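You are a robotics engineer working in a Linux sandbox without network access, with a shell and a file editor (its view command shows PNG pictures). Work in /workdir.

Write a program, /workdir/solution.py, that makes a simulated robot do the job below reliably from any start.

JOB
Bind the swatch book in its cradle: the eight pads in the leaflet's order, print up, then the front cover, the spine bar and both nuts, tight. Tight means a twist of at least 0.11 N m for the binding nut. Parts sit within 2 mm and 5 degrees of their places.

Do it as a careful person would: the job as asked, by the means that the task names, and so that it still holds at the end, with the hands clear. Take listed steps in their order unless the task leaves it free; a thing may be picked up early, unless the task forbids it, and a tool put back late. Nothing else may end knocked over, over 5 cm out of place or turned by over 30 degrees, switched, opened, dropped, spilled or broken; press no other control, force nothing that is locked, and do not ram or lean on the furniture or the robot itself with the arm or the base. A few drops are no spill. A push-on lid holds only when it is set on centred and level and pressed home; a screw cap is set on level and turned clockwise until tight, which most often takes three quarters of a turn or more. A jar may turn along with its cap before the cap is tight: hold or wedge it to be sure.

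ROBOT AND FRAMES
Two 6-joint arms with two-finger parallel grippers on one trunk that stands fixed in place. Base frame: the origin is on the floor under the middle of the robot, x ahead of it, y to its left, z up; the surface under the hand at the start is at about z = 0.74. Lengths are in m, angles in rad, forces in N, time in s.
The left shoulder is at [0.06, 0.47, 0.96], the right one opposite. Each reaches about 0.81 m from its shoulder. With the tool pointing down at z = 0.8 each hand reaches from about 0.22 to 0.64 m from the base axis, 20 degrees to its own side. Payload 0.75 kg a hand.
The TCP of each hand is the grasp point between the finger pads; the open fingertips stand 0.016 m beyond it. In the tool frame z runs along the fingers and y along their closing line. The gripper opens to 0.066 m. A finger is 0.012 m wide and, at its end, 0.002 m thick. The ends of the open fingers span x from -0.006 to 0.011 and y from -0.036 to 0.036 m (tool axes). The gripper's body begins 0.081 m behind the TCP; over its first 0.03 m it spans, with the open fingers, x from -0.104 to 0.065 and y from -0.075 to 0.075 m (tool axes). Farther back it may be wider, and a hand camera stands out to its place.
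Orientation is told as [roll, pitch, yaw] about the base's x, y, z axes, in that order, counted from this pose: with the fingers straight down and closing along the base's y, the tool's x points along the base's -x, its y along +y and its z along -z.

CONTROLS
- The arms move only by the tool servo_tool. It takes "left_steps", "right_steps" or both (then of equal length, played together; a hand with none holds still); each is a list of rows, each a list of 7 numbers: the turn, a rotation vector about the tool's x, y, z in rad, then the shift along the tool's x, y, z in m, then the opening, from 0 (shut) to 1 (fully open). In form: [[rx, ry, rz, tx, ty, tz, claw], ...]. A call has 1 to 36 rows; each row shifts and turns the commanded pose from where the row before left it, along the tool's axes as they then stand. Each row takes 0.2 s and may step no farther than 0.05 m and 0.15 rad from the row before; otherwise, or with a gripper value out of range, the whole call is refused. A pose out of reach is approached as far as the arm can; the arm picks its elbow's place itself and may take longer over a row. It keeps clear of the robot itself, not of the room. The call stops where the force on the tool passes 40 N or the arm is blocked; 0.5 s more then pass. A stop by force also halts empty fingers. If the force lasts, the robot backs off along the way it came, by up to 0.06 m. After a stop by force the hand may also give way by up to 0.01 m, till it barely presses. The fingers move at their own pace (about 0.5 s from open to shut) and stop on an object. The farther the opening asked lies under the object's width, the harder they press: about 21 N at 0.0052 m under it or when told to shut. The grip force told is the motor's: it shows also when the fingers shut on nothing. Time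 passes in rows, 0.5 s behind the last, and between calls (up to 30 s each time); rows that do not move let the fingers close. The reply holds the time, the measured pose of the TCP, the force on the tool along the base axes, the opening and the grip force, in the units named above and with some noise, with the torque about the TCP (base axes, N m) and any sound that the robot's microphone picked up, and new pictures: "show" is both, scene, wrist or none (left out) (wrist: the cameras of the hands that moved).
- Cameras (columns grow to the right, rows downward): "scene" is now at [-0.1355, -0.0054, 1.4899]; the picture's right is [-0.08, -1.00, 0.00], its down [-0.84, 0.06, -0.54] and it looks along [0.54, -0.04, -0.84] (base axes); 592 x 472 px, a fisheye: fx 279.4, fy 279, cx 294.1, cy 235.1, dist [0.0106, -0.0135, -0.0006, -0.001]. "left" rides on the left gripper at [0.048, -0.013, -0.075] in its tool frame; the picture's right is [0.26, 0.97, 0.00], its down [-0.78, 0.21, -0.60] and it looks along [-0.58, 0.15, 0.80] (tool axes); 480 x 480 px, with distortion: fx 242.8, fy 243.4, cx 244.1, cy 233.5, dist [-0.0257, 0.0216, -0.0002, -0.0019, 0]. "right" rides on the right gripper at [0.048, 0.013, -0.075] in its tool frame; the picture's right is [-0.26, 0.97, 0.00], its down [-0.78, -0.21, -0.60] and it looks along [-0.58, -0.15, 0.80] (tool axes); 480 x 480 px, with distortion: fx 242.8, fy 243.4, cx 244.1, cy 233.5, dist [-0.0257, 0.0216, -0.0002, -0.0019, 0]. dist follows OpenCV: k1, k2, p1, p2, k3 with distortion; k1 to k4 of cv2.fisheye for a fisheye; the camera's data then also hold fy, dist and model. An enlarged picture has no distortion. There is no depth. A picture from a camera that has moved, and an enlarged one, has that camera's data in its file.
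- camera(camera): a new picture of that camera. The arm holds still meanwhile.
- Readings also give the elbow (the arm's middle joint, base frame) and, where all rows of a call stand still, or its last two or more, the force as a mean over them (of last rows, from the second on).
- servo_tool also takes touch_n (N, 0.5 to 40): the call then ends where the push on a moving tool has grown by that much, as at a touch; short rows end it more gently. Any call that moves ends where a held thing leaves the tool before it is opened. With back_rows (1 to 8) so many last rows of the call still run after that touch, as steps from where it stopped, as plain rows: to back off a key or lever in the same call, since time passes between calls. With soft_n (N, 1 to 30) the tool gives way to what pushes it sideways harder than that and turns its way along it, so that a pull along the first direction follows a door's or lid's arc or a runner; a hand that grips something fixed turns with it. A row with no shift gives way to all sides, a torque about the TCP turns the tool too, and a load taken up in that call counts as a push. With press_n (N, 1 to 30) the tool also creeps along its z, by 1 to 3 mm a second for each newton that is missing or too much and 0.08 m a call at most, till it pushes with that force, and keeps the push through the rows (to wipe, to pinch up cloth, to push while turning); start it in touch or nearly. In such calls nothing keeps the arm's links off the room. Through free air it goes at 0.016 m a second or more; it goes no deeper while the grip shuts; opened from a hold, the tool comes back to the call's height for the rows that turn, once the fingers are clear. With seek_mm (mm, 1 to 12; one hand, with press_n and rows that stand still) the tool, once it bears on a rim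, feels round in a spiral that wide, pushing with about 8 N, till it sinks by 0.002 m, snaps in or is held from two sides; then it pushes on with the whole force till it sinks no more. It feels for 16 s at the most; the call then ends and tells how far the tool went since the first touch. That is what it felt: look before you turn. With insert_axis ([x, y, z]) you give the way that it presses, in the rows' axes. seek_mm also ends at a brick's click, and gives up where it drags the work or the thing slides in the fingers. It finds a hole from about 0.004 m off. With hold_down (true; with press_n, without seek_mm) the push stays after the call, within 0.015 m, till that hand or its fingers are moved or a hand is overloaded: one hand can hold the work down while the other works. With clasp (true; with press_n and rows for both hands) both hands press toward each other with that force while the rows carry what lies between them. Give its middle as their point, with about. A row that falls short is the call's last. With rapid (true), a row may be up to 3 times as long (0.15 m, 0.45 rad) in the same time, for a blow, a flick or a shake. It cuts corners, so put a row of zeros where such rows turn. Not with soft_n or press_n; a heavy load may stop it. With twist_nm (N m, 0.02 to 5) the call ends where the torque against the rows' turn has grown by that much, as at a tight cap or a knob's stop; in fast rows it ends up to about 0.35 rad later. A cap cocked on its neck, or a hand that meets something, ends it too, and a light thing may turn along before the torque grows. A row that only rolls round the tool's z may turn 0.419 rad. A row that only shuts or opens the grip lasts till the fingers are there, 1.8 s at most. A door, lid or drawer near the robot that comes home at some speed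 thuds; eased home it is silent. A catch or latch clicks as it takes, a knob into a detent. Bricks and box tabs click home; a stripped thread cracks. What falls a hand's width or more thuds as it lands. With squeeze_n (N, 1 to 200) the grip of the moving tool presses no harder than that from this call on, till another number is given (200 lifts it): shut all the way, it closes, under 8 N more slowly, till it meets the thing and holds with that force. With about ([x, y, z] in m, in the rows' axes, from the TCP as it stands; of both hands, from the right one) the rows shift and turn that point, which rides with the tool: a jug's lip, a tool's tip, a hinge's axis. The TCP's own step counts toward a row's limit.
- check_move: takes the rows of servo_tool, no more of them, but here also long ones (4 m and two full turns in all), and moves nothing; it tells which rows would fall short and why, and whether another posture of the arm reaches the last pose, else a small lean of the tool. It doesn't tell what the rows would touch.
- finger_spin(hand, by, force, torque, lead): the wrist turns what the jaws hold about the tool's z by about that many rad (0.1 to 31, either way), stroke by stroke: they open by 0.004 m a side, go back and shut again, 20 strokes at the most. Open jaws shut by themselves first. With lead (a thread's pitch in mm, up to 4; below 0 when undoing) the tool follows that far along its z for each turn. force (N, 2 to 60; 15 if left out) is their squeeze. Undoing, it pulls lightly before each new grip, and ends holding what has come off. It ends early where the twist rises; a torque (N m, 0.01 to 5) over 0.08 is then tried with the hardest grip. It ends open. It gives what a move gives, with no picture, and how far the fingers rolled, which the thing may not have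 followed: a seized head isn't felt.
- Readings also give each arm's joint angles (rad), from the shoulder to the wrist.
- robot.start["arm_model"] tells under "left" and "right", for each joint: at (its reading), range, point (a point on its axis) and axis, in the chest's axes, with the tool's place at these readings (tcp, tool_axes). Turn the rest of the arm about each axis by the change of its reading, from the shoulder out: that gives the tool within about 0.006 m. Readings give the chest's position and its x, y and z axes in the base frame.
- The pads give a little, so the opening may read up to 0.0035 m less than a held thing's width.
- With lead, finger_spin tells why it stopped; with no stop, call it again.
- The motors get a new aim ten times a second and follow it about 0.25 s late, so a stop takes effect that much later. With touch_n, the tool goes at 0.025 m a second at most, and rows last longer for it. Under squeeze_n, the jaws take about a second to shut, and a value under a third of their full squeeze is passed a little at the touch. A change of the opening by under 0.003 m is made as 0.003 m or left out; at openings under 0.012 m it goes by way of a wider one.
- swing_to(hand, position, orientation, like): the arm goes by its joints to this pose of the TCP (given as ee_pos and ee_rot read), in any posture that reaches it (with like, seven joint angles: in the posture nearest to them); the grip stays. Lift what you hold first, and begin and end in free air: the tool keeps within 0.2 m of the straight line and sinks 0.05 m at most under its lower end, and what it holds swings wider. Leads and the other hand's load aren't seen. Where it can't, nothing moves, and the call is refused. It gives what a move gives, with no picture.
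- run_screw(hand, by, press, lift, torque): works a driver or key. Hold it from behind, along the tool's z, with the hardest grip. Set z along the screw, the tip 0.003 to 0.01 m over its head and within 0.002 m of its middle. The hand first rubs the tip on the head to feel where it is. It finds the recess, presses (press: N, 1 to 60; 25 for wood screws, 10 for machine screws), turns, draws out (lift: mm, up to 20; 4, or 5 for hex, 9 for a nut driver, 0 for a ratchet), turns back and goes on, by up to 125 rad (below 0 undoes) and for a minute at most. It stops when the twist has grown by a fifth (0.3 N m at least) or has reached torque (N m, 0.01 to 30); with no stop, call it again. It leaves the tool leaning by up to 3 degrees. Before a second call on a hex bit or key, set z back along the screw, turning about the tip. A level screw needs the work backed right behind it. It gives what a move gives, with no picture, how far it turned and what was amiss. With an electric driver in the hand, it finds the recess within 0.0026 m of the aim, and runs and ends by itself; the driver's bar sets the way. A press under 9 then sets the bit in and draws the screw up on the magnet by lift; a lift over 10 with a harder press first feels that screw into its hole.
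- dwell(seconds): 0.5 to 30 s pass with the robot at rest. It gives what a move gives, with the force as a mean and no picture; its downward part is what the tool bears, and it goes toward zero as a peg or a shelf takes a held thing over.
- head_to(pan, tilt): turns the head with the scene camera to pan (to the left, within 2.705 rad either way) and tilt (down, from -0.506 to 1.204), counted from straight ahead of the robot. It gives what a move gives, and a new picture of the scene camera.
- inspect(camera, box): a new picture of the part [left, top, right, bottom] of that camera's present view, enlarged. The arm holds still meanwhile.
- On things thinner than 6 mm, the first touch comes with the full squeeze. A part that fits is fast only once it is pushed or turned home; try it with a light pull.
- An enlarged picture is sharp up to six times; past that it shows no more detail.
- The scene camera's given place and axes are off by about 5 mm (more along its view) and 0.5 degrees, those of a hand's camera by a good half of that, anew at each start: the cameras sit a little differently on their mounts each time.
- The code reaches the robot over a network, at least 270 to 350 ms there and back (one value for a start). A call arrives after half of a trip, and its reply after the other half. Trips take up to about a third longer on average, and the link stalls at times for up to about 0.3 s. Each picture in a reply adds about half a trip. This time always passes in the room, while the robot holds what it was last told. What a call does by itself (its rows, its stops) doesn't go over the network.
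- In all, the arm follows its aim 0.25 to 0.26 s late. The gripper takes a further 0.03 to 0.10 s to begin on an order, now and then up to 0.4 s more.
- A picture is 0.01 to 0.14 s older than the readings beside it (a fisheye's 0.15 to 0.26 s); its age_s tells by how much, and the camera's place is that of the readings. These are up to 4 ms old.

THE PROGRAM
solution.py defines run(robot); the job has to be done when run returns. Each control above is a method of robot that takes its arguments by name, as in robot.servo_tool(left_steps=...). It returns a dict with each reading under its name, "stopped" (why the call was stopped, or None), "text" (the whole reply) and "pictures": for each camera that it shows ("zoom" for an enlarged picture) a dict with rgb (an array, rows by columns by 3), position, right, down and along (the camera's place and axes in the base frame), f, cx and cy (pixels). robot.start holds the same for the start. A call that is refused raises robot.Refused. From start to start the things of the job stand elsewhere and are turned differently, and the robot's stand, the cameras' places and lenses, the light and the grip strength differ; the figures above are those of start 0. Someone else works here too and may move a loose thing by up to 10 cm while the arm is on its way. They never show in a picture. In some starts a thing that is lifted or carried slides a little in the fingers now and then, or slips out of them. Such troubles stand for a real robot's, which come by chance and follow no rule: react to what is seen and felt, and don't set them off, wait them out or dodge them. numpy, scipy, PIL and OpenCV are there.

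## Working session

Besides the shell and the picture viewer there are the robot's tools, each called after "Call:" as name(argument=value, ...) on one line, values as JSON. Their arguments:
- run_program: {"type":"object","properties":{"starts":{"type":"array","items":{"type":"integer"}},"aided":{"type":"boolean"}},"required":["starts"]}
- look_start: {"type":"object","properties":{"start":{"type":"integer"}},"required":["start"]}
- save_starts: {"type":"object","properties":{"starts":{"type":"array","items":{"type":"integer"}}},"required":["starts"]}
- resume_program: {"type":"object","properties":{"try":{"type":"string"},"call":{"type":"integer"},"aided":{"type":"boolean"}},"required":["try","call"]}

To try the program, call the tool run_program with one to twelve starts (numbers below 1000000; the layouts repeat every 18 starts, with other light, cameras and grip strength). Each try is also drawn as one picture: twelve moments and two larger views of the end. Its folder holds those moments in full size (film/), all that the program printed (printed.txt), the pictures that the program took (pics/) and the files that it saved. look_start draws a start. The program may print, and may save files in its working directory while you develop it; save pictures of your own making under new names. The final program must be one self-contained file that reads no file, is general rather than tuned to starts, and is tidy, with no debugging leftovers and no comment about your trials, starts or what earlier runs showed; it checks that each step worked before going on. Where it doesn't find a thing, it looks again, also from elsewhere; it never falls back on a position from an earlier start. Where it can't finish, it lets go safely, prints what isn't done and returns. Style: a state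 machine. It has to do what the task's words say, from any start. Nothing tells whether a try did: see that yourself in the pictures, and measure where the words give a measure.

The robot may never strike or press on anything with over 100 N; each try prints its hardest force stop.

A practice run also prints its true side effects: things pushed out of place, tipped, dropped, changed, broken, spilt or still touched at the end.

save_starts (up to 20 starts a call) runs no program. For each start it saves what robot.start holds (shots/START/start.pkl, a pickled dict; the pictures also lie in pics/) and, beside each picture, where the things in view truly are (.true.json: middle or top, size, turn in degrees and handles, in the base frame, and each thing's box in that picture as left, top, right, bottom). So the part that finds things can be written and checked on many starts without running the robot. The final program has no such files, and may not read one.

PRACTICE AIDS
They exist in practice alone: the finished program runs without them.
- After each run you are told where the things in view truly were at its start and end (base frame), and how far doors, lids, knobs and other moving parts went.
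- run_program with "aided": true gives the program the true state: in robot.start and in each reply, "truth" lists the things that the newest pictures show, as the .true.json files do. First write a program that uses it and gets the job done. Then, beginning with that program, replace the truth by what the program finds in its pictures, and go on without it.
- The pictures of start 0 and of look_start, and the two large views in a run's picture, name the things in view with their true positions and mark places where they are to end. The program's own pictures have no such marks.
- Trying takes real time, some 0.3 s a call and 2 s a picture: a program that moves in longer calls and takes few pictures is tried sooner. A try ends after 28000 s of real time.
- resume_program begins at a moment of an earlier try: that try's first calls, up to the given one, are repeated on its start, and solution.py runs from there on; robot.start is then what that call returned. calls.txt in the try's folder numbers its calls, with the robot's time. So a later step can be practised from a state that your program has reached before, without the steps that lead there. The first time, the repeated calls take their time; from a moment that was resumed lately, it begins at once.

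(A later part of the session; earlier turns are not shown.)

```bash
cd /workdir; cat src/a_geom.py src/b_arm.py
```

```text
"""Binds the swatch book: eight pads, the front cover, the spine bar and two nuts."""
import cv2
import numpy as np
from scipy.optimize import least_squares, linear_sum_assignment

# ---------------------------------------------------------------- geometry

EX, EY, EZ = np.eye(3)
TOOL_DOWN = np.diag([-1.0, 1.0, -1.0])


def unit(v):
    return v / (np.linalg.norm(v, axis=-1, keepdims=True) + 1e-12)


def rot(w):
    return cv2.Rodrigues(np.asarray(w, float))[0]


def rotvec(R):
    v = 0.5 * np.array([R[2, 1] - R[1, 2], R[0, 2] - R[2, 0], R[1, 0] - R[0, 1]])
    s, c = np.linalg.norm(v), 0.5 * (np.trace(R) - 1)
    if c < -0.99:
        return cv2.Rodrigues(np.ascontiguousarray(R))[0].ravel()
    return v * (np.arctan2(s, c) / s if s > 1e-9 else 1.0)


def frame(R=None, p=(0, 0, 0)):
    M = np.eye(4)
    if R is not None:
        M[:3, :3] = R
    M[:3, 3] = p
    return M


def shift(*p):
    return frame(None, p if len(p) == 3 else p[0])


def inverse(M):
    return frame(M[:3, :3].T, -M[:3, :3].T @ M[:3, 3])


def apply(M, X):
    return np.asarray(X, float) @ M[:3, :3].T + M[:3, 3]


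def small(x):
    """The motion of a shift x[:3] and a turn x[3:]."""
    return frame(rot(x[3:]), x[:3])


def gap(A, B):
    """The motion that leads from A to B, in the axes of A."""
    D = inverse(A) @ B
    return np.r_[D[:3, 3], rotvec(D[:3, :3])]


def flat(x, y, z, yaw):
    return frame(rot(yaw * EZ), (x, y, z))


def yaw_of(M):
    return np.arctan2(M[1, 0], M[0, 0])


def between(A, B, share):
    """The pose that lies a share of the straight way from A to B."""
    return frame(A[:3, :3] @ rot(share * rotvec(A[:3, :3].T @ B[:3, :3])), A[:3, 3] + share * (B - A)[:3, 3])


def levelled(M):
    return flat(*M[:3, 3], yaw_of(M))


def tilt_of(M):
    return np.arccos(np.clip(M[2, 2], -1, 1))


def wrap(a):
    return (a + np.pi) % (2 * np.pi) - np.pi


def angles_of(R):
    A = R @ TOOL_DOWN
    return [float(np.arctan2(A[2, 1], A[2, 2])), float(-np.arcsin(A[2, 0])), float(np.arctan2(A[1, 0], A[0, 0]))]


def from_angles(a):
    return rot(a[2] * EZ) @ rot(a[1] * EY) @ rot(a[0] * EX) @ TOOL_DOWN


def leaning(azimuth, lean, side=0.0):
    """Tool axes with the fingers leaning toward an azimuth, the camera on top, the closing line tipped by side."""
    ahead = np.array([np.cos(azimuth), np.sin(azimuth), 0.0])
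    z = np.sin(lean) * ahead - np.cos(lean) * EZ
    x = np.cos(lean) * ahead + np.sin(lean) * EZ
    return rot(side * ahead) @ np.column_stack([x, np.cross(z, x), z])


class Chain:
    """Kinematics of one arm. Joint angles are signed so that both arms follow the same formulas."""

    MOVING = [0, 1, 3, 4, 5, 6]

    def __init__(self, start, hand):
        model = start["arm_model"][hand]
        point = np.array(model["point"]) + np.round(start["chest position"], 3)
        mirror = np.sign(model["axis"][0][2])
        self.sign = np.array([mirror, 1, 1, mirror, 1, mirror])
        self.range = np.sort(np.array(model["range"])[self.MOVING] * self.sign[:, None], axis=1)
        self.shoulder = point[1]
        upper = point[3] - point[1]
        self.upper = np.linalg.norm(upper)
        self.crook = np.arctan2(upper @ np.cross(model["axis"][1], EZ), upper[2]) - model["at"][1]
        self.fore = np.linalg.norm(point[5] - point[3])
        self.hand = np.linalg.norm(np.array(model["tcp"]) - model["point"][5])

    def joints(self, readings):
        return np.array(readings)[self.MOVING] * self.sign

    def readings(self, q):
        return [float(a) for a in np.insert(q * self.sign, 2, 0.0)]

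    def links(self, q):
        """The tool's pose, and a point and the direction of each joint's axis."""
        turn = rot(q[0] * EZ)
        elbow = self.shoulder + self.upper * turn @ [np.sin(q[1] + self.crook), 0, np.cos(q[1] + self.crook)]
        fore = turn @ rot((q[1] + q[2]) * EY)
        wrist = elbow + self.fore * fore[:, 2]
        rolled = fore @ rot(q[3] * EZ)
        R = rolled @ rot(q[4] * EY) @ rot(q[5] * EZ)
        points = np.array([self.shoulder, self.shoulder, elbow, wrist, wrist, wrist])
        axes = np.array([EZ, turn[:, 1], turn[:, 1], fore[:, 2], rolled[:, 1], R[:, 2]])
        return frame(R, wrist + self.hand * R[:, 2]), points, axes

    def pose(self, q):
        return self.links(q)[0]

    def jacobian(self, q):
        M, points, axes = self.links(q)
        return np.vstack([np.cross(axes, M[:3, 3] - points).T, axes.T])

    def solve(self, M):
        """Joint angles for a pose, elbow up; for one out of reach, those of the nearly straight arm."""
        w = M[:3, 3] - self.hand * M[:3, 2] - self.shoulder
        c = np.clip((w @ w - self.upper ** 2 - self.fore ** 2) / (2 * self.upper * self.fore), -0.9, 0.995)
        bend = np.arccos(c)
        lift = np.arctan2(np.hypot(w[0], w[1]), w[2]) - np.arctan2(self.fore * np.sin(bend), self.upper + self.fore * c)
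        waist = np.arctan2(w[1], w[0])
        W = (rot(waist * EZ) @ rot((lift + bend) * EY)).T @ M[:3, :3]
        return np.array([waist, lift - self.crook, bend + self.crook, np.arctan2(W[1, 2], W[0, 2]),
                         np.arccos(np.clip(W[2, 2], -1, 1)), np.arctan2(W[2, 1], -W[2, 0])])


# ---------------------------------------------------------------- arms

class Trouble(Exception):
    """A step did not work out."""


class Arm:
    """One arm: its readings, the play of its joints, and the map from readings to where the tool truly is."""

    JOINT_NOISE = np.array([1.0, 3.5, 4.0, 2.0, 3.0, 3.0]) * 1e-3
    # offsets of the six joints, then shift and turn of the shoulder, then of the tool
    ERROR_SPREAD = np.repeat([0.03, 0.008, 0.01, 0.0015, 0.005], [6, 3, 3, 3, 3])
    STIFFNESS = np.array([80.0, 80, 80, 10, 10, 10])
    FULL_WIDTH = 0.066

    def __init__(self, robot, hand):
        self.robot, self.hand = robot, hand
        self.chain = Chain(robot.start, hand)
        self.inward = -np.sign(self.chain.shoulder[1])
        self.claw = self.told_claw = 1.0
        self.parked, self.mounted, self.held = False, False, None
        self.sag = np.array([0, 0.02, 0.008, 0, 0, 0.0])
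        self.play = np.array([1.5, 11, 6, 2, 2, 2]) * 1e-3
        self.doubt = np.array([np.diag([(2 * n) ** 2, (0.3 * p) ** 2]) for n, p in zip(self.JOINT_NOISE, self.play)])
        self.errors = np.zeros(len(self.ERROR_SPREAD))
        self.sightings = []
        self.read(robot.start)
        self.command = self.chain.pose(self.q)
        self.mount = inverse(self.chain.pose(self.q)) @ View(robot.start["pictures"][hand]).pose

    def read(self, reply):
        h = self.hand
        q = self.chain.joints(reply[h + "_joint angles"])
        M = self.chain.pose(q)
        miss = np.r_[np.array(reply[h + "_ee_pos"]) - M[:3, 3], rotvec(from_angles(reply[h + "_ee_rot"]) @ M[:3, :3].T)]
        weight = np.repeat([1 / 0.08, 1 / 1.2], 3)
        J = self.chain.jacobian(q) * weight[:, None]
        self.q = q + np.linalg.solve(J.T @ J + np.eye(6) / 0.55 ** 2, J.T @ (miss * weight))
        self.width, self.force, self.moment = reply[h + "_width"], np.array(reply[h + "_contact_force"]), np.array(reply[h + "_moment"])
        if hasattr(self, "command"): record(self)  #DEV

    # -- where the tool truly is

    def place(self, q, errors=None):
        """The tool's pose on the table for joint readings q."""
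        e = self.errors if errors is None else errors
        base = shift(self.chain.shoulder)
        return base @ small(e[6:12]) @ inverse(base) @ self.chain.pose(q + e[:6]) @ small(e[12:])

    def refit(self):
        """Fits the arm's errors to the camera poses that pictures of the table have given."""
        floor = np.diag(np.repeat([0.0006, 0.003], 3) ** 2)
        weights = [np.linalg.cholesky(np.linalg.inv(np.linalg.inv(known) + floor)).T for _, _, known in self.sightings]

        def misses(e):
            return np.concatenate([e / self.ERROR_SPREAD] + [
                w @ gap(camera, self.place(q, e) @ self.mount) for (q, camera, _), w in zip(self.sightings, weights)])

        self.errors = least_squares(misses, self.errors, loss="soft_l1", f_scale=2, x_scale=0.01).x

    @property
    def tool(self):
        return self.place(self.q)

    def joints_for(self, M, within=2e-5):
        q = self.chain.solve(M)
        wish = M
        for _ in range(6):
            miss = inverse(self.place(q)) @ M
            if np.abs(miss - np.eye(4)).max() < within:
                break
            wish = wish @ miss
            q = self.chain.solve(wish)
        return q

    def margin(self, q):
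        """How far the joints stay from their limits and the elbow from straight, in rad."""
        low, high = self.chain.range.T
        return min((q - low).min(), (high - q).min() + 0.02, 0.25 * (q[2] - self.chain.crook - 0.2), 0.3 * (q[4] - 0.12))

    def look(self):
        view = View(self.robot.camera(camera=self.hand)["pictures"][self.hand])
        view.pose = self.tool @ self.mount
        Fingers(self.width).hide(view, inverse(self.mount))
        return view

    def measure_mount(self):
        """Finds the camera's place on the gripper from the fingers' outline at two openings."""
        views = []
        for claw in (0.3, 1.0):
            self.fingers(claw)
            views.append((View(self.robot.camera(camera=self.hand)["pictures"][self.hand]), Fingers(self.width)))
        for guess in (shift(x, y, 0) for x in (0, 0.005, -0.005) for y in (0, 0.005, -0.005)):
            fit = Fit([(view, shape, lambda x: inverse(self.mount) @ guess @ small(x)) for view, shape in views],
                      np.repeat([0.004, 0.005], 3), 16)
            if min(fit.support(0), fit.support(1)) > 0.75:
                self.mount = inverse(guess @ small(fit.x)) @ self.mount
                return True
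        return False

    # -- moving

    @property
    def aim(self):
        return self.chain.solve(self.command)

    def row(self, M):
        """The row that takes the command to a pose. The robot keeps four decimals; the rest goes into the next row."""
        move = np.round(gap(self.command, M), 4)
        self.command = self.command @ small(move)
        return [*move[3:].tolist(), *move[:3].tolist(), float(self.claw)]

    def play_rows(self, rows, **options):
        """Sends rows, after one for the fingers if their opening is new; gives why the arm stopped, or None."""
        if self.claw != self.told_claw:
            rows = [[0, 0, 0, 0, 0, 0, float(self.claw)]] + rows
        self.told_claw, self.parked = self.claw, False
        for k in range(0, len(rows), 36):
            reply = self.robot.servo_tool(**{self.hand + "_steps": rows[k:k + 36]}, **options)
            self.read(reply)
            if reply["stopped"]:
                self.command = self.chain.pose(self.q)
                return reply["stopped"]
        return None

    def rows(self, aims, step):
        """Rows that take the command through these joint positions, at most a step at a time."""
        low, high = self.chain.range.T
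        aims = [np.clip(a, np.maximum(low, [-9, -9, self.chain.crook + 0.08, -9, -9, -9]), high - 0.002) for a in aims]
        rows = []
        for last, aim in zip([self.aim] + aims, aims):
            count, longest = 1 + int(np.abs(aim - last).max() / (4 * step)), 1.0
            while longest > step:
                poses = [self.chain.pose(q) for q in np.linspace(last, aim, count + 1)]
                moves = np.array([gap(A, B) for A, B in zip(poses, poses[1:])])
                longest = max(np.linalg.norm(moves[:, :3], axis=1).max(), np.linalg.norm(moves[:, 3:], axis=1).max() / 3.5)
                count = max(count + 1, int(count * longest / step))
            rows += [self.row(M) for M in poses[1:]]
        return rows

    def learn(self, way):
        """Refines each joint's sag and play from where it came to rest after moving one way."""
        for j in np.flatnonzero(way):
            H = np.array([1.0, -way[j]])
            P = self.doubt[j] + np.diag([(0.7 * self.JOINT_NOISE[j]) ** 2, 0])
            gain = P @ H / (H @ P @ H + (0.7 * self.JOINT_NOISE[j]) ** 2)
            change = gain * (self.q[j] - self.aim[j] - H @ [self.sag[j], self.play[j]])
            self.sag[j] += change[0]
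            self.play[j] = np.clip(self.play[j] + change[1], 0, 0.02)
            self.doubt[j] = P - np.outer(gain, H @ P)

    def follow(self, path, step=0.03, free=True, **options):
        """Goes through joint positions in one move; one through free air also tells about the joints."""
        aims, last = [], self.q
        for q in path:
            way = np.where(np.abs(q - last) > 0.003, np.sign(q - last), 0)
            aims += [last - self.sag + way * self.play, q - self.sag + way * self.play][len(aims) > 0:]
            last = q
        stopped = self.play_rows(self.rows(aims, step), **options)
        if free and not stopped:
            self.learn(way)
        return stopped

    def line(self, start, goal, spacing=0.025):
        whole = gap(start, goal)
        count = int(1 + np.linalg.norm(whole[:3]) / spacing + np.linalg.norm(whole[3:]) / (8 * spacing))
        return [self.joints_for(between(start, goal, k / count)) for k in range(1, count + 1)]

    def glide(self, goal, step=0.012, free=True):
        """Moves the tool along a straight line."""
        if self.follow(self.line(self.tool, goal), step, free):
            raise Trouble(f"the {self.hand} arm met something")

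    def travel(self, goal, height=0.885):
        """Rises to a safe height, crosses over and comes down on the goal."""
        start = self.tool
        up, over = (shift(0, 0, max(0.0, height - M[2, 3])) @ M for M in (start, goal))
        path = self.line(start, up) if start[2, 3] < height - 0.005 else []
        path += self.line(up, over, 0.08) + (self.line(over, goal) if goal[2, 3] < height else [])
        if self.follow(path):
            raise Trouble(f"the {self.hand} arm met something")

    def park(self):
        if not self.parked:
            self.travel(frame(leaning(0.94 * self.inward, 0.5), [0.36, -0.45 * self.inward, 0.98]))
            self.parked = True

    def shifts(self, steps, turn=np.zeros(3)):
        """Rows that shift the tool by these steps along the table's axes, and turn it in the first of them."""
        inverse_jacobian = np.linalg.inv(self.chain.jacobian(self.q))
        here = self.tool[:3, 3]
        gain = np.column_stack([self.place(self.q + 1e-5 * dq)[:3, 3] - here for dq in inverse_jacobian.T[:3]]) / 1e-5
        M = frame(rot(turn) @ self.command[:3, :3], self.command[:3, 3])
        return [self.row(shift(np.linalg.solve(gain, way)) @ M) for way in np.cumsum(steps, axis=0)]

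    def miss(self, goal, point):
        """The shift and the turn by which a frame that rides with the tool falls short of a goal."""
        now = self.tool @ point
        return np.r_[goal[:3, 3] - now[:3, 3], rotvec(goal[:3, :3] @ now[:3, :3].T)]

    def come_again(self, change, turn):
        """Rises and comes down by the same way each time, so that friction acts alike, with a shift and a turn."""
        aside = 0.001 * unit(np.cross(EZ, self.tool[:3, 3] - self.chain.shoulder))
        steps = [0.01 * EZ] * 2 + [0.004 * EZ + 2 * aside + change / 2] * 2 + [-2.5 * aside] * 2 + [0 * EZ, aside] + [-0.004 * EZ] * 7
        if self.play_rows(self.shifts(steps[:2]) + self.shifts(steps[2:], turn)):
            raise Trouble(f"the {self.hand} arm met something")

    def hover(self, goal, point, slack, tries=14):
        """Brings a frame that rides with the tool down on a goal, within a slack: sideways, in height, tilt and turn.

        Each arrival scatters, so later misses are made up for only in part."""
        for k in range(tries):
            miss = self.miss(goal, point)
            turn = np.clip(miss[3:], -0.08, 0.08) * (np.abs(miss[3:]) > 0.7 * np.array(slack)[[2, 2, 3]]).any()
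            sure = np.clip(miss[:3], -0.0015, 0.0015) * (1 - max(0.3, 1 / max(k, 1)))
            self.come_again(miss[:3] - sure - np.cross(turn, (self.tool @ point - self.tool)[:3, 3]), turn)
            miss = self.miss(goal, point)
            note("  hover", miss * 1e3)  #DEV
            if (np.abs([np.hypot(*miss[:2]), miss[2], np.hypot(*miss[3:5]), miss[5]]) <= np.multiply(slack, 1 + 0.05 * k)).all():
                return True
        return False

    def sink(self, point, height, step=0.008, over=None):
        """Lowers a frame that rides with the tool to a height, keeping it over a spot; False if something holds it up."""
        lead, now = 0.0, (self.tool @ point)[:3, 3]
        while now[2] > height + 0.0007:
            down = np.clip(0.7 * (now[2] - height), 0.0012, step)
            back = np.zeros(3)
            if over is not None:
                outward = unit((now - self.chain.shoulder) * [1, 1, 0])
                back = 0.4 * np.clip(outward @ (over - now), -0.002, 0.002) * outward
            count = int(np.ceil(down / 0.006))
            stopped = self.play_rows(self.shifts([(back - down * EZ) / count] * count))
            before, now = now, (self.tool @ point)[:3, 3]
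            lead = max(0.0, lead + down - (before - now)[2])
            note("  sink", now * 1e3, lead * 1e3)  #DEV
            if stopped or lead > 0.005:
                return False
        return True

    def work_in(self, force):
        """Pushes down ever harder, up to a force, while circling, so that a bore that rests on a tip slips over it."""
        J, start = self.chain.jacobian(self.q), self.aim
        lead, aims = -force * J[2] / self.STIFFNESS, []
        for share in np.linspace(0, 1, 31)[1:]:
            way = (0.002 + 0.004 * share) * rot(10 * np.pi * share * EZ)[:, 0]
            aims.append(start + share * lead + np.linalg.inv(J)[:, :3] @ way)
        self.play_rows(self.rows(aims + [start + lead], 0.03))
        pushed = self.tool
        self.play_rows(self.rows([start], 0.008))
        return pushed

    def rise(self, height):
        count = int(np.ceil(height / 0.006))
        if self.play_rows(self.shifts([height / count * EZ] * count)):
            raise Trouble(f"the {self.hand} arm met something")

    def fingers(self, claw, rows=3, **options):
        self.claw = claw
        self.play_rows([[0, 0, 0, 0, 0, 0, float(claw)]] * rows, **options)

    def claw_for(self, shape, gap):
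        return min(1.0, (shape.width + 2 * gap) / self.FULL_WIDTH)
```

```bash
cd /workdir; cat src/c_view.py src/d_fit.py src/e_find.py
```

```text
# ---------------------------------------------------------------- pictures

class View:
    """A picture with its camera."""

    def __init__(self, picture):
        self.rgb = np.ascontiguousarray(picture["rgb"])
        self.image = cv2.GaussianBlur(self.rgb.astype(np.float32), (0, 0), 0.7)
        u, _, v = np.linalg.svd(np.column_stack([picture["right"], picture["down"], picture["along"]]))
        self.pose = frame(u @ v, picture["position"])
        self.focal = np.array([picture["f"], picture.get("fy", picture["f"])])
        self.centre = np.array([picture["cx"], picture["cy"]])
        self.dist, self.fisheye = picture.get("dist"), picture.get("model") == "fisheye"
        self.hidden = np.zeros(self.rgb.shape[:2], np.uint8)

    def pixels(self, X):
        """Where points given in the camera's axes appear."""
        x = X[..., :2] / np.maximum(X[..., 2:], 1e-4)
        if self.dist is not None:
            r2, k = (x ** 2).sum(-1, keepdims=True), self.dist
            if self.fisheye:
                r = np.sqrt(r2) + 1e-12
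                t = np.arctan(r)
                x = x * t * np.polyval([k[3], k[2], k[1], k[0], 1], t * t) / r
            else:
                a, b = x[..., :1], x[..., 1:]
                x = x * (1 + r2 * (k[0] + r2 * k[1])) + np.concatenate(
                    [2 * k[2] * a * b + k[3] * (r2 + 2 * a * a), k[2] * (r2 + 2 * b * b) + 2 * k[3] * a * b], -1)
        return x * self.focal + self.centre

    def project(self, X):
        return self.pixels(apply(inverse(self.pose), X))

    def rays(self, uv):
        """Directions on the table's axes in which pixels look."""
        uv = np.asarray(uv, float)
        X = np.concatenate([(uv - self.centre) / self.focal, np.ones_like(uv[..., :1])], -1)
        for _ in range(0 if self.dist is None else 8):
            X[..., :2] += (uv - self.pixels(X)) / self.focal
        return unit(X) @ self.pose[:3, :3].T

    def ground(self, uv, z):
        d = self.rays(uv)
        return self.pose[:3, 3] + d * (z - self.pose[2, 3]) / d[..., 2:]

    def colours(self, uv):
        grid = uv.reshape(-1, uv.shape[-2] if uv.ndim > 1 else 1, 2).astype(np.float32)
        out = cv2.remap(self.image, grid[..., 0], grid[..., 1], cv2.INTER_LINEAR, borderMode=cv2.BORDER_REPLICATE)
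        return out.reshape(*uv.shape[:-1], 3)

    def cover(self, X, border):
        """Marks the hull of points, given in the camera's axes, as hiding what lies behind."""
        flatly = X[:, :2] / np.maximum(X[:, 2:], 0.004) * self.focal + self.centre
        near = np.abs(flatly - self.centre).max(1, keepdims=True) < 1.2 * self.centre.max()
        hull = cv2.convexHull(np.round(np.where(near, self.pixels(X), flatly)).astype(np.int32))
        cv2.fillConvexPoly(self.hidden, hull, 1)
        cv2.polylines(self.hidden, [hull], True, 1, 2 * border - 1)

    def shows(self, uv, border=3):
        size = np.array(self.rgb.shape[1::-1])
        i = np.clip(uv, 0, size - 1).astype(int)
        return ((uv > border) & (uv < size - 1 - border)).all(-1) & (self.hidden[i[..., 1], i[..., 0]] == 0)


# ---------------------------------------------------------------- shapes, and fitting their edges to pictures
# A part's origin is the middle of its top face; x runs along it, y toward its holes, z up.

POST_X, POST_Y, POST_RADIUS, TIP_RADIUS, POST_HEIGHT = 0.05, 0.016, 0.0025, 0.0015, 0.054
RIM, LOWER, HOLE, POST, TIP = range(5)


def ring(centre, radius, count, inward=False):
    a = np.arange(count) * 2 * np.pi / count
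    out = np.column_stack([np.cos(a), np.sin(a), 0 * a])
    return centre + radius * out, np.cross(EZ, out), -out if inward else out


def line(a, b, out, step):
    count = max(2, int(np.linalg.norm(np.subtract(b, a)) / step) + 1)
    return np.linspace(a, b, count), np.tile(unit(np.subtract(b, a)), (count, 1)), np.tile(out, (count, 1))


def joined(pieces):
    """Points, directions along the edge, directions away from the face, and kinds."""
    return [np.concatenate([p[0][k] for p in pieces]) for k in range(3)] + [
        np.concatenate([np.full(len(p[0][0]), p[1]) for p in pieces])]


class Plate:
    def __init__(self, length, width, thickness, hole_y, hole_radius=0.0033, dull=True, grips=(0.03, 0.04, 0.05, 0.058, 0.066)):
        self.length, self.width, self.thickness, self.grips = length, width, thickness, grips
        self.hole_y, self.hole_radius, self.dull = hole_y, hole_radius, dull
        self.holes = np.array([[-POST_X, hole_y, 0], [POST_X, hole_y, 0]])
        x, y = np.meshgrid(np.linspace(-0.46, 0.46, 12) * length, np.array([-0.4, -0.15, 0.15, 0.4]) * width)
        self.face = np.column_stack([x.ravel(), y.ravel(), 0 * x.ravel()])
        self.hull = np.array([[x * length, y * width, z] for x in np.linspace(-0.5, 0.5, 7) for y in (-0.5, 0.5) for z in (0, -thickness)])

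    def sides(self):
        a, b = self.length / 2, self.width / 2
        for s in (1, -1):
            yield line([0.002 - a, s * b, 0], [a - 0.002, s * b, 0], s * EY, 0.004)
            yield line([s * a, 0.002 - b, 0], [s * a, b - 0.002, 0], s * EX, 0.0025)

    def edges(self, eye):
        pieces = [(ring(h, self.hole_radius, 14, True), HOLE) for h in self.holes]
        for P, T, out in self.sides():
            pieces.append(((P, T, out), RIM))
            if unit(eye - P.mean(0)) @ out[0] > 0.15:
                pieces.append(((P - self.thickness * EZ, T, out - 2 * EZ), LOWER))
        return joined(pieces)


class Posts:
    """The posts in the back cover's axes, from a height up."""

    dull, face = False, np.zeros((1, 3))

    def __init__(self, low, places=(-POST_X, POST_X)):
        self.low, self.feet = low, np.array([[x, POST_Y, 0] for x in places])

    def pieces(self, eye):
        for foot in self.feet:
            yield ring(foot + POST_HEIGHT * EZ, TIP_RADIUS, 10), TIP
            if np.linalg.norm((eye - foot)[:2]) > 0.25 * eye[2]:
                for out in np.outer((1, -1), unit(np.cross(EZ, eye - foot))):
                    side = foot + POST_RADIUS * out
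                    yield line(side + (self.low + 0.003) * EZ, side + (POST_HEIGHT - 0.002) * EZ, out, 0.002), POST

    def edges(self, eye):
        return joined(list(self.pieces(eye)))


class Back(Plate):
    """The back cover with its two posts. The cradle's brackets hide its corners."""

    def edges(self, eye):
        pieces = [(line([-0.058, s * self.width / 2, 0], [0.058, s * self.width / 2, 0], s * EY, 0.004), RIM) for s in (1, -1)]
        for s in (1, -1):
            if unit(eye - s * self.length / 2 * EX) @ (s * EX) < 0:
                pieces.append((line([s * self.length / 2, -0.02, 0], [s * self.length / 2, 0.02, 0], s * EX, 0.003), RIM))
        return joined(pieces + [piece for piece in Posts(0.0).pieces(eye) if piece[1] == POST])


class Nut:
    radius, width, bore, thickness, dull = 0.0103, 0.02, 0.0027, 0.012, False
    face = ring(np.zeros(3), 0.0065, 16)[0]
    hull = np.vstack([ring(np.zeros(3), radius, 12)[0], ring(-thickness * EZ, radius, 12)[0]])

    def edges(self, eye):
        P, T, out = ring(np.zeros(3), self.radius, 36)
        front = np.einsum("ij,ij->i", unit(eye - P), out) > 0.12
        return joined([((P, T, out), RIM), (ring(np.zeros(3), self.bore, 16, True), HOLE),
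                       ((P[front] - self.thickness * EZ, T[front], out[front] - 2 * EZ), LOWER)])


PAD, COVER = Plate(0.15, 0.052, 0.005, POST_Y), Plate(0.15, 0.052, 0.003, POST_Y)
BAR = Plate(0.14, 0.016, 0.003, 0.0, 0.003, dull=False, grips=(0.018, 0.052, 0.062))
BACK, NUT, RAIL = Back(0.15, 0.052, 0.003, POST_Y), Nut(), Plate(0.1, 0.032, 0.005, 0.0, grips=(0.01, 0.03))


def face_colour(view, shape, M):
    """The colour of a part's top face; M leads from the part's axes to the camera's."""
    uv = view.pixels(apply(M, shape.face))
    seen = view.shows(uv)
    return np.median(view.colours(uv)[seen], axis=0) if seen.sum() >= 4 else None


class EdgeSearch:
    """The colour steps that lie near a shape's expected edges in one picture."""

    def __init__(self, view, shape, place, x, reach):
        M = place(x)
        P, T, out, kind = shape.edges(inverse(M)[:3, 3])
        X = apply(M, P)
        uv = view.pixels(X)
        seen = view.shows(uv) & (X[:, 2] > 0.02)
        P, T, out, uv, self.kind = P[seen], T[seen], out[seen], uv[seen], kind[seen]
        self.share, self.empty = seen.mean(), seen.sum() < 6
        if self.empty:
            return
        along = unit(view.pixels(apply(M, P + 1e-4 * T)) - uv)
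        normal = along[:, ::-1] * [1, -1]
        normal *= np.where(np.sum(normal * (view.pixels(apply(M, P + 1e-4 * out)) - uv), 1) < 0, -1, 1)[:, None]
        self.slope = np.stack([np.sum(normal * (view.pixels(apply(place(x + 1e-5 * e), P)) - uv), 1) / 1e-5
                               for e in np.eye(len(x))], 1)
        k = np.arange(-reach - 3, reach + 1.01, 0.5)
        track = uv[:, None] + k[:, None] * normal[:, None]
        aside = along[:, None] * np.where(np.isin(self.kind, (HOLE, TIP)), 0.4, 1.5)[:, None, None]
        colours = (view.colours(track) + view.colours(track + aside) + view.colours(track - aside)) / 3
        step = np.linalg.norm(colours[:, 2:] - colours[:, :-2], axis=-1)
        a, b, c = step[:, 4:-2], step[:, 5:-1], step[:, 6:]
        self.offset = k[6:-2] + 0.25 * np.clip((a - c) / np.minimum(a - 2 * b + c, -1e-6), -1, 1)
        level = 1.5 + 0.02 * np.linalg.norm(colours[:, 6:-2], axis=-1)
        self.strength = (b >= a) * (b > c) * b ** 2 / (b ** 2 + level ** 2) * view.shows(track[:, 6:-2], 2)
        self.strength *= np.minimum(1, 0.25 + 2 * b / (step.max(1, keepdims=True) + 1e-6))
        face = face_colour(view, shape, M)
        if shape.dull and face is not None:
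            inner = colours[:, 1:-7] + 12
            tint = np.linalg.norm(unit(inner) - unit(face + 12), axis=-1) / 0.1
            shade = np.log(np.linalg.norm(inner, axis=-1) / np.linalg.norm(face + 12)) / 0.35
            like = 0.1 + 0.9 * np.exp(-0.5 * (tint ** 2 + shade ** 2))
            self.strength *= np.where(np.isin(self.kind, (RIM, HOLE))[:, None], like, 0.6)

    def pull(self, dx, blur):
        """For each edge point, how far off the likeliest step lies, and how much it counts."""
        off = self.offset - (self.slope @ dx)[:, None]
        w = self.strength * np.exp(-0.5 * (off / blur) ** 2)
        total = w.sum(1)
        return (w * off).sum(1) / (total + 1e-9), total / (total + 0.2)


class Fit:
    """Finds the numbers x that lay shapes' edges on the edges in pictures.

    Each sight is (view, shape, place); place(x) leads from the shape's axes to the camera's.
    spread tells how far from zero x is expected, reach how many pixels away the edges may be."""

    PIXEL_NOISE = 1.0

    def __init__(self, sights, spread, reach):
        prior = np.diag(1 / np.square(spread))
        self.x, self.information = np.zeros(len(spread)), prior
        for far in [r for r in (reach, reach / 2) if r > 4] + [4, 3]:
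            searches = [EdgeSearch(*sight, self.x, far) for sight in sights]
            usable = [s for s in searches if not s.empty]
            dx = np.zeros_like(self.x)
            for blur in np.geomspace(0.5 * far if far > 3 else 0.8, max(0.55, 0.12 * far), 8):
                H, g = prior.copy(), -prior @ (self.x + dx)
                for s in usable:
                    off, weight = s.pull(dx, blur)
                    weighted = s.slope.T * weight / max(self.PIXEL_NOISE, blur) ** 2
                    H += weighted @ s.slope
                    g += weighted @ off
                dx += np.linalg.solve(H, g)
            self.x, self.information = self.x + dx, H
        self.searches, self.rest = searches, dx

    def support(self, index=0, kinds=(RIM, HOLE)):
        """The share of a sight's edge points of these kinds that have a clear step within a pixel."""
        s = self.searches[index]
        chosen = np.isin(s.kind, kinds)
        if s.empty or chosen.sum() < 4:
            return 0.0
        near = np.abs(s.offset - (s.slope @ self.rest)[:, None]) < 1.0
        return float(((s.strength * near).max(1) > 0.3)[chosen].mean())


FREE, ON_TABLE = np.ones(6), np.array([1, 1, 1e-3, 1e-3, 1e-3, 1])


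def fit_part(views, shape, M, spread, reach):
    """Refines a part's pose M in pictures whose cameras are known; spread is along and about the part's axes."""
    fit = Fit([(v, shape, lambda x, eye=inverse(v.pose): eye @ M @ small(x)) for v in views], spread, reach)
    return M @ small(fit.x), fit


class Fingers:
    """The outline of both fingers' ends in the tool's axes. Points are those of the finger on +y with the jaws shut."""

    TOP, TOE = np.array([0.0095, 0.0002, 0.0161]), np.array([-0.0005, 0.0, 0.0153])
    BACK, HEEL = np.array([0.0155, 0.0201, -0.02]), np.array([-0.0208, 0.0056, -0.04])
    BULK = np.array([[0.017, 0.024, -0.025], [0.030, 0.014, -0.045], [0.030, 0.034, -0.045], [0.02, 0.012, -0.06],
                     [-0.034, 0.006, -0.062], [-0.034, 0.03, -0.075], [0.01, 0.04, -0.075], [-0.02, 0.04, -0.045]])
    dull, face = False, np.zeros((1, 3))

    def __init__(self, width):
        self.width = width

    def corners(self, points, side):
        return (np.array(points) + self.width / 2 * EY) * [1, side, 1]

    def edges(self, eye):
        pieces = []
        for side in (1, -1):
            top, toe, back, heel = self.corners([self.TOP, self.TOE, self.BACK, self.HEEL], side)
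            for a, b, begin, end, out, step in ((top, back, 0.06, 0.6, EX, 0.0016), (top, toe, 0.15, 0.85, 0.3 * EZ - side * EY, 0.0012),
                                                (toe, heel, 0.04, 0.9, -side * EY, 0.0026)):
                pieces.append((line(a + begin * (b - a), a + end * (b - a), out, step), RIM))
        return joined(pieces)

    def hide(self, view, M):
        """Marks in a hand's picture what the fingers cover; M leads from the tool's axes to the camera's."""
        for side in (1, -1):
            for points in ([self.TOP, self.TOE, self.BACK, self.HEEL, self.BULK[0], self.BULK[-1]], [self.HEEL, *self.BULK]):
                view.cover(apply(M, self.corners(points, side)), 3)


# ---------------------------------------------------------------- finding the parts from the head

TABLE_Z, REST_Z, RAIL_Z, BACK_Z, RAIL_PITCH = 0.74, 0.746, 0.758, 0.765, 0.084


class Plan:
    """The table as from straight above, put together from several views; rows run along x, columns along y."""

    def __init__(self, views, z, low, high, cell):
        self.low, self.cell, self.z = np.array(low), cell, z
        x, y = np.meshgrid(np.arange(low[0], high[0], cell), np.arange(low[1], high[1], cell), indexing="ij")
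        points = np.stack([x, y, np.full_like(x, z)], -1)
        total, weight = np.zeros(x.shape + (3,), np.float32), np.zeros(x.shape, np.float32)
        for view in views:
            uv = view.project(points)
            w = np.minimum(uv, np.array(view.rgb.shape[1::-1]) - 1 - uv).min(-1).astype(np.float32) * view.shows(uv)
            total += view.colours(uv) * w[..., None]
            weight += w
        self.known = weight > 0
        self.image = total / np.maximum(weight, 1e-6)[..., None]
        seen = self.image[self.known]
        plain = seen[np.ptp(np.log(seen + 10), axis=1) < 0.35]
        self.grey = np.median(plain[plain.sum(1) > np.percentile(plain.sum(1), 30)], axis=0)
        self.image[~self.known] = self.grey

    def point(self, row, column):
        return self.low + self.cell * np.array([row, column])

    def plates(self, shapes, count):
        """For each shape, the poses at which the picture has the most of its outline."""
        image = np.sqrt(self.image + 8)
        height, width = image.shape[:2]
        side = int(np.hypot(height, width))
        found = [[] for _ in shapes]
        for yaw in np.radians(np.arange(-180, 0, 3.0)):
            c, s = np.cos(yaw), np.sin(yaw)
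            A = np.array([[s, c, 0], [c, -s, 0]])
            A[:, 2] = np.array([width, height]) / 2 - A[:, :2] @ [side / 2, side / 2]
            turned = cv2.warpAffine(image, A, (side, side), flags=cv2.INTER_LINEAR | cv2.WARP_INVERSE_MAP, borderMode=cv2.BORDER_REPLICATE)
            inside = cv2.warpAffine(self.known.astype(np.uint8), A, (side, side), flags=cv2.WARP_INVERSE_MAP)
            along, across = cv2.Sobel(turned, -1, 1, 0, scale=0.125), cv2.Sobel(turned, -1, 0, 1, scale=0.125)
            for shape, best in zip(shapes, found):
                a, b = round(shape.length / 2 / self.cell), round(shape.width / 2 / self.cell)
                long = self.edge_strength(across, (a // 2, 1))
                short = self.edge_strength(along, (1, 3 * b // 2))
                score = sum(np.roll(long, (i * b, j * a // 4), (0, 1)) for i in (1, -1) for j in (3, 1, -1, -3)) / 12
                score = inside * (score + (np.roll(short, a, 1) + np.roll(short, -a, 1)) / 6)
                if shape is BAR:
                    face = cv2.blur(turned, (3 * a // 2, b)) / np.sqrt(self.grey + 8)
                    score *= (face.min(-1) > 0.92) & (np.ptp(face, axis=-1) < 0.15)
                for v, u in zip(*np.nonzero((score > 0.45) & (score == cv2.dilate(score, np.ones((15, 15)))))):
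                    column, row = A @ [u, v, 1]
                    best.append((score[v, u], *self.point(row, column), yaw))
        return [self.distinct(best, count) for best in found]

    def tint(self, colour):
        return np.log((colour + 10) / (self.grey + 10))

    def spots(self, count):
        """Small brass-coloured spots."""
        tint = self.tint(self.image)
        brass = np.clip(np.minimum(tint[..., 0], tint[..., 1] + 0.2) - tint[..., 2], 0, 0.7).astype(np.float32)
        score = cv2.GaussianBlur(brass, (0, 0), 0.005 / self.cell) - 2 * cv2.GaussianBlur(brass, (0, 0), 0.025 / self.cell) + 0.1
        peaks = np.nonzero((score > 0.15) & (score == cv2.dilate(score, np.ones((9, 9)))))
        return self.distinct([(score[r, c], *self.point(r, c), 0.0) for r, c in zip(*peaks)], count)

    def locate(self, view, spread):
        """The camera pose near the view's own at which its colours agree best with the plan's, and how well."""
        def marks(image):
            log = np.log(image + 15)
            return log - 0.7 * log.mean(-1, keepdims=True)

        rows, columns = np.nonzero(self.known[::4, ::4])
        points = np.column_stack([self.low + 4 * self.cell * np.column_stack([rows, columns]), np.full(len(rows), self.z)])
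        near = view.shows(view.project(points), -40) & (unit(points - view.pose[:3, 3]) @ view.pose[:3, 2] > 0.6)
        if near.sum() < 100:
            return view.pose, 0.0
        keep = np.flatnonzero(near)[::1 + near.sum() // 1200]
        points = points[keep]
        expected = marks(cv2.GaussianBlur(self.image, (0, 0), 1.5))[4 * rows[keep], 4 * columns[keep]]
        seen = marks(cv2.GaussianBlur(view.image, (0, 0), 3))
        random = np.random.default_rng(0)
        mean, scatter = np.zeros(6), np.diag(np.square(spread))
        for count in [500] + 11 * [120]:
            trials = random.multivariate_normal(mean, scatter, count)
            uv = view.pixels(np.array([apply(inverse(view.pose @ small(x)), points) for x in trials]))
            w = view.shows(uv)[..., None].astype(np.float32)
            a, b = cv2.remap(seen, uv.astype(np.float32), None, cv2.INTER_NEAREST), expected[None]
            a, b = [w * (m - (w * m).sum(1, keepdims=True) / (w.sum(1, keepdims=True) + 1)) for m in (a, b)]
            score = (a * b).sum((1, 2)) / np.sqrt((a * a).sum((1, 2)) * (b * b).sum((1, 2)) + 1e-6)
            best = trials[np.argsort(0.004 * np.square(trials / spread).sum(1) - score)[:16]]
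            scatter = 0.3 * scatter + 0.7 * np.cov(best.T) + 0.2 * np.outer(best.mean(0) - mean, best.mean(0) - mean)
            mean = best.mean(0)
        return view.pose @ small(mean), score.max()

    @staticmethod
    def edge_strength(gradient, window):
        g = cv2.blur(gradient, window)
        g = cv2.dilate(cv2.transform(g * g, np.ones((1, 3))), np.ones((3, 1) if window[1] == 1 else (1, 3)))
        return g / (g + 0.35 ** 2)

    @staticmethod
    def distinct(found, count):
        kept = []
        for _, x, y, yaw in sorted(found, reverse=True):
            if len(kept) < count and all(np.hypot(x - k[0], y - k[1]) > 0.012 for k in kept):
                kept.append((x, y, yaw))
        return kept


COLOURS = {"purple": (0.0, -0.64, 0.05), "blue": (-0.75, -0.14, 0.37), "green": (-0.69, -0.02, -0.52),
           "yellow": (0.5, 0.45, -0.6), "orange": (0.45, 0.03, -0.7), "red": (0.4, -0.78, -0.62),
           "pink": (0.45, 0.12, 0.33), "white": (0.53, 0.56, 0.58), "black": (-0.65, -0.6, -0.52),
           "steel": (0.23, 0.26, 0.3), "brass": (-0.1, -0.25, -1.0)}
PAD_COLOURS = list(COLOURS)[:8]


def colour_gap(tint, name):
    """How unlike a named colour a tint is; tints are logarithms of a colour over the table's."""
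    d = tint - COLOURS[name]
    return np.hypot(np.linalg.norm(d - d.mean()), 0.6 * d.mean())


def sighted(views, shape, M, reach=7):
    """Fits a flat-lying part; gives its pose, a grade from 0 to 1, and its colour."""
    views = [v for v in views if v.shows(v.project(M[:3, 3]), 0)]
    if not views:
        return M, 0.0, np.zeros(3)
    M, fit = fit_part(views, shape, M, ON_TABLE * [0.004, 0.004, 1, 1, 1, 0.04], reach)
    k = int(np.argmax([s.share for s in fit.searches]))
    colour = face_colour(views[k], shape, inverse(views[k].pose) @ M)
    if colour is None:
        return M, 0.0, np.zeros(3)
    marks = fit.support(k, (POST,)) if shape is BACK else fit.support(k, (HOLE,))
    return levelled(M), min(fit.support(k, (RIM,)) + 0.1, marks + 0.35, 1.0), colour


def find_parts(plan, views, ground):
    """All parts that lie in view, as {name: [pose, ...]} with the likeliest first."""
    plates, bars = plan.plates([PAD, BAR], 18)
    seen = []
    for x, y, yaw in plates:
        M, grade, colour = max((sighted(views, PAD, flat(x, y, RAIL_Z + PAD.thickness, yaw + turn)) for turn in (0, np.pi)),
                               key=lambda s: s[1])
        name = min(PAD_COLOURS + ["black"], key=lambda n: colour_gap(plan.tint(colour), n))
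        if colour_gap(plan.tint(colour), name) > 0.45:
            continue
        if name != "black":
            seen.append((name, M, grade))
            continue
        back = max((sighted(views, BACK, flat(x + dx, y, BACK_Z, yaw)) for dx in (-0.004, 0.004)), key=lambda s: s[1])
        if back[1] > 0.7:
            seen.append(("back", *back[:2]))
        else:
            seen.append(("cover", *sighted(views, COVER, flat(*M[:2, 3], RAIL_Z + COVER.thickness, yaw_of(M)))[:2]))
    for x, y, yaw in bars[:8]:
        seen.append(("bar", *sighted(views, BAR, flat(x, y, RAIL_Z + BAR.thickness, yaw))[:2]))
    eye = views[0].pose[:3, 3]
    for x, y, _ in plan.spots(8):
        heights = np.arange(TABLE_Z + 0.09, TABLE_Z - 0.0005, -0.002)
        centres = eye + np.outer((eye[2] - heights - 0.007) / (eye[2] - plan.z), [x, y, plan.z] - eye)
        k = np.argmax(ground.under(centres) > heights - 0.001)
        M, grade, colour = sighted(views, NUT, flat(*centres[k, :2], heights[k] + NUT.thickness, 0), 5)
        seen.append(("nut", M, grade if colour_gap(plan.tint(colour), "brass") < 0.7 else 0))
    found = {}
    for name, M, grade in sorted(seen, key=lambda s: -s[2]):
        if grade > 0.7 and all(np.linalg.norm((M - N)[:2, 3]) > 0.015 for N in found.get(name, [])):
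            found.setdefault(name, []).append(M)
    return found


def read_leaflet(view):
    """The pads' colours as panels 2 to 9 of the leaflet show them and the leaflet's corners in the picture, or None."""
    light = cv2.GaussianBlur(view.image.min(-1), (0, 0), 0.8)
    readings = []
    for level in np.percentile(light, 98) * np.arange(0.92, 0.6, -0.04):
        paper = cv2.morphologyEx((light > level).astype(np.uint8), cv2.MORPH_CLOSE, np.ones((5, 5)))
        paper = cv2.drawContours(paper, cv2.findContours(paper, cv2.RETR_EXTERNAL, cv2.CHAIN_APPROX_NONE)[0], -1, 1, -1)
        outlines = cv2.findContours(cv2.morphologyEx(paper, cv2.MORPH_OPEN, np.ones((31, 31))), cv2.RETR_EXTERNAL, cv2.CHAIN_APPROX_NONE)[0]
        if not outlines:
            continue
        outline = max(outlines, key=cv2.contourArea)[:, 0]
        corners = np.float32([outline[np.argmax(outline @ way)] for way in ((-1, -1), (1, -1), (1, 1), (-1, 1))])
        if cv2.contourArea(corners) < 0.05 * light.size:
            continue
        sheet = cv2.warpPerspective(view.image, cv2.getPerspectiveTransform(corners, np.float32([[0, 0], [500, 0], [500, 400], [0, 400]])), (500, 400))
        white = np.percentile(sheet.reshape(-1, 3), 75, axis=0)
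        tints = []
        for panel in range(1, 9):
            u, v = 58 + 96 * (panel % 5), 99 + 114 * (panel // 5)
            tints.append(np.log((np.median(sheet[v - 4:v + 5, u - 18:u + 19], axis=(0, 1)) + 10) / (white + 10)) + 0.5)
        gaps = np.array([[colour_gap(tint, name) for name in PAD_COLOURS] for tint in tints])
        panels, colours = linear_sum_assignment(gaps)
        readings.append((gaps[panels, colours].max(), [PAD_COLOURS[k] for k in colours], corners))
    best = min(readings, key=lambda r: r[0], default=None)
    return best[1:] if best and best[0] < 0.4 else None


class Head:
    """The scene camera. Its axes, levelled on the pads, are the table's axes for everything else."""

    AIMS = [(-0.1, 0.8), (0.1, 0.7), (-0.3, 0.9)]

    def __init__(self, robot):
        self.robot, self.error, self.turns, self.levelled = robot, np.eye(4), 0, False
        self.whole = self.leaflet = self.plan = None

    def turn(self):
        """Takes the next of its aims."""
        pan, tilt = self.AIMS[self.turns % len(self.AIMS)]
        self.turns += 1
        self.whole = View(self.robot.head_to(pan=pan, tilt=tilt)["pictures"]["scene"])

    def zoom(self, point, half):
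        size = np.array(self.whole.rgb.shape[1::-1])
        u, v = np.clip(self.whole.project(np.array(point, float)), half, size - half).astype(int).tolist()
        view = View(self.robot.inspect(camera="scene", box=[u - half, v - half, u + half, v + half])["pictures"]["zoom"])
        view.pose = self.whole.pose @ self.error @ inverse(self.whole.pose) @ view.pose
        if self.leaflet is not None:
            view.cover(self.leaflet @ view.pose[:3, :3], 3)
        return view

    def read_order(self):
        view = self.zoom([0.8, 0.02, 0.87], 100)
        reading = read_leaflet(view)
        if reading:
            self.leaflet = view.rays(reading[1])
            return reading[0]
        return None

    def survey(self, ground):
        self.views = [self.zoom([0.49, y, 0.76], 70) for y in (0.24, -0.07, -0.38)]
        return self.find(ground)

    def find(self, ground):
        self.plan = Plan(self.views, 0.762, (0.22, -0.6), (0.82, 0.5), 0.002)
        return find_parts(self.plan, self.views, ground)

    def level(self, names, found, ground):
        """Levels the camera on the named pads, and finds the parts anew."""
        for _ in range(2):
            self.tilt([found[name][0] for name in names if name in found])
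            found = self.find(ground)
        self.levelled = True
        return found

    def tilt(self, pads):
        """Corrects the camera's height and tilt so that pads on their rails come out at their true size."""
        eye = self.views[0].pose[:3, 3].copy()
        H, g = np.diag(1 / np.square([0.008, 0.01, 0.01])), np.zeros(3)
        for M in pads:
            N, _ = fit_part([v for v in self.views if v.shows(v.project(M[:3, 3]), 30)], PAD, M, np.array([0.03] * 3 + [0.01, 0.01, 0.04]), 4)
            lever = np.array([1, N[1, 3] - eye[1], eye[0] - N[0, 3]]) / 0.001
            H += np.outer(lever, lever)
            g += lever * (M[2, 3] - N[2, 3]) / 0.001
        x = np.linalg.solve(H, g)
        change = shift(eye) @ small([0, 0, x[0], x[1], x[2], 0]) @ shift(-eye)
        self.error = inverse(self.whole.pose) @ change @ self.whole.pose @ self.error
        self.leaflet = self.leaflet @ change[:3, :3].T
        for view in self.views:
            view.pose = change @ view.pose
```

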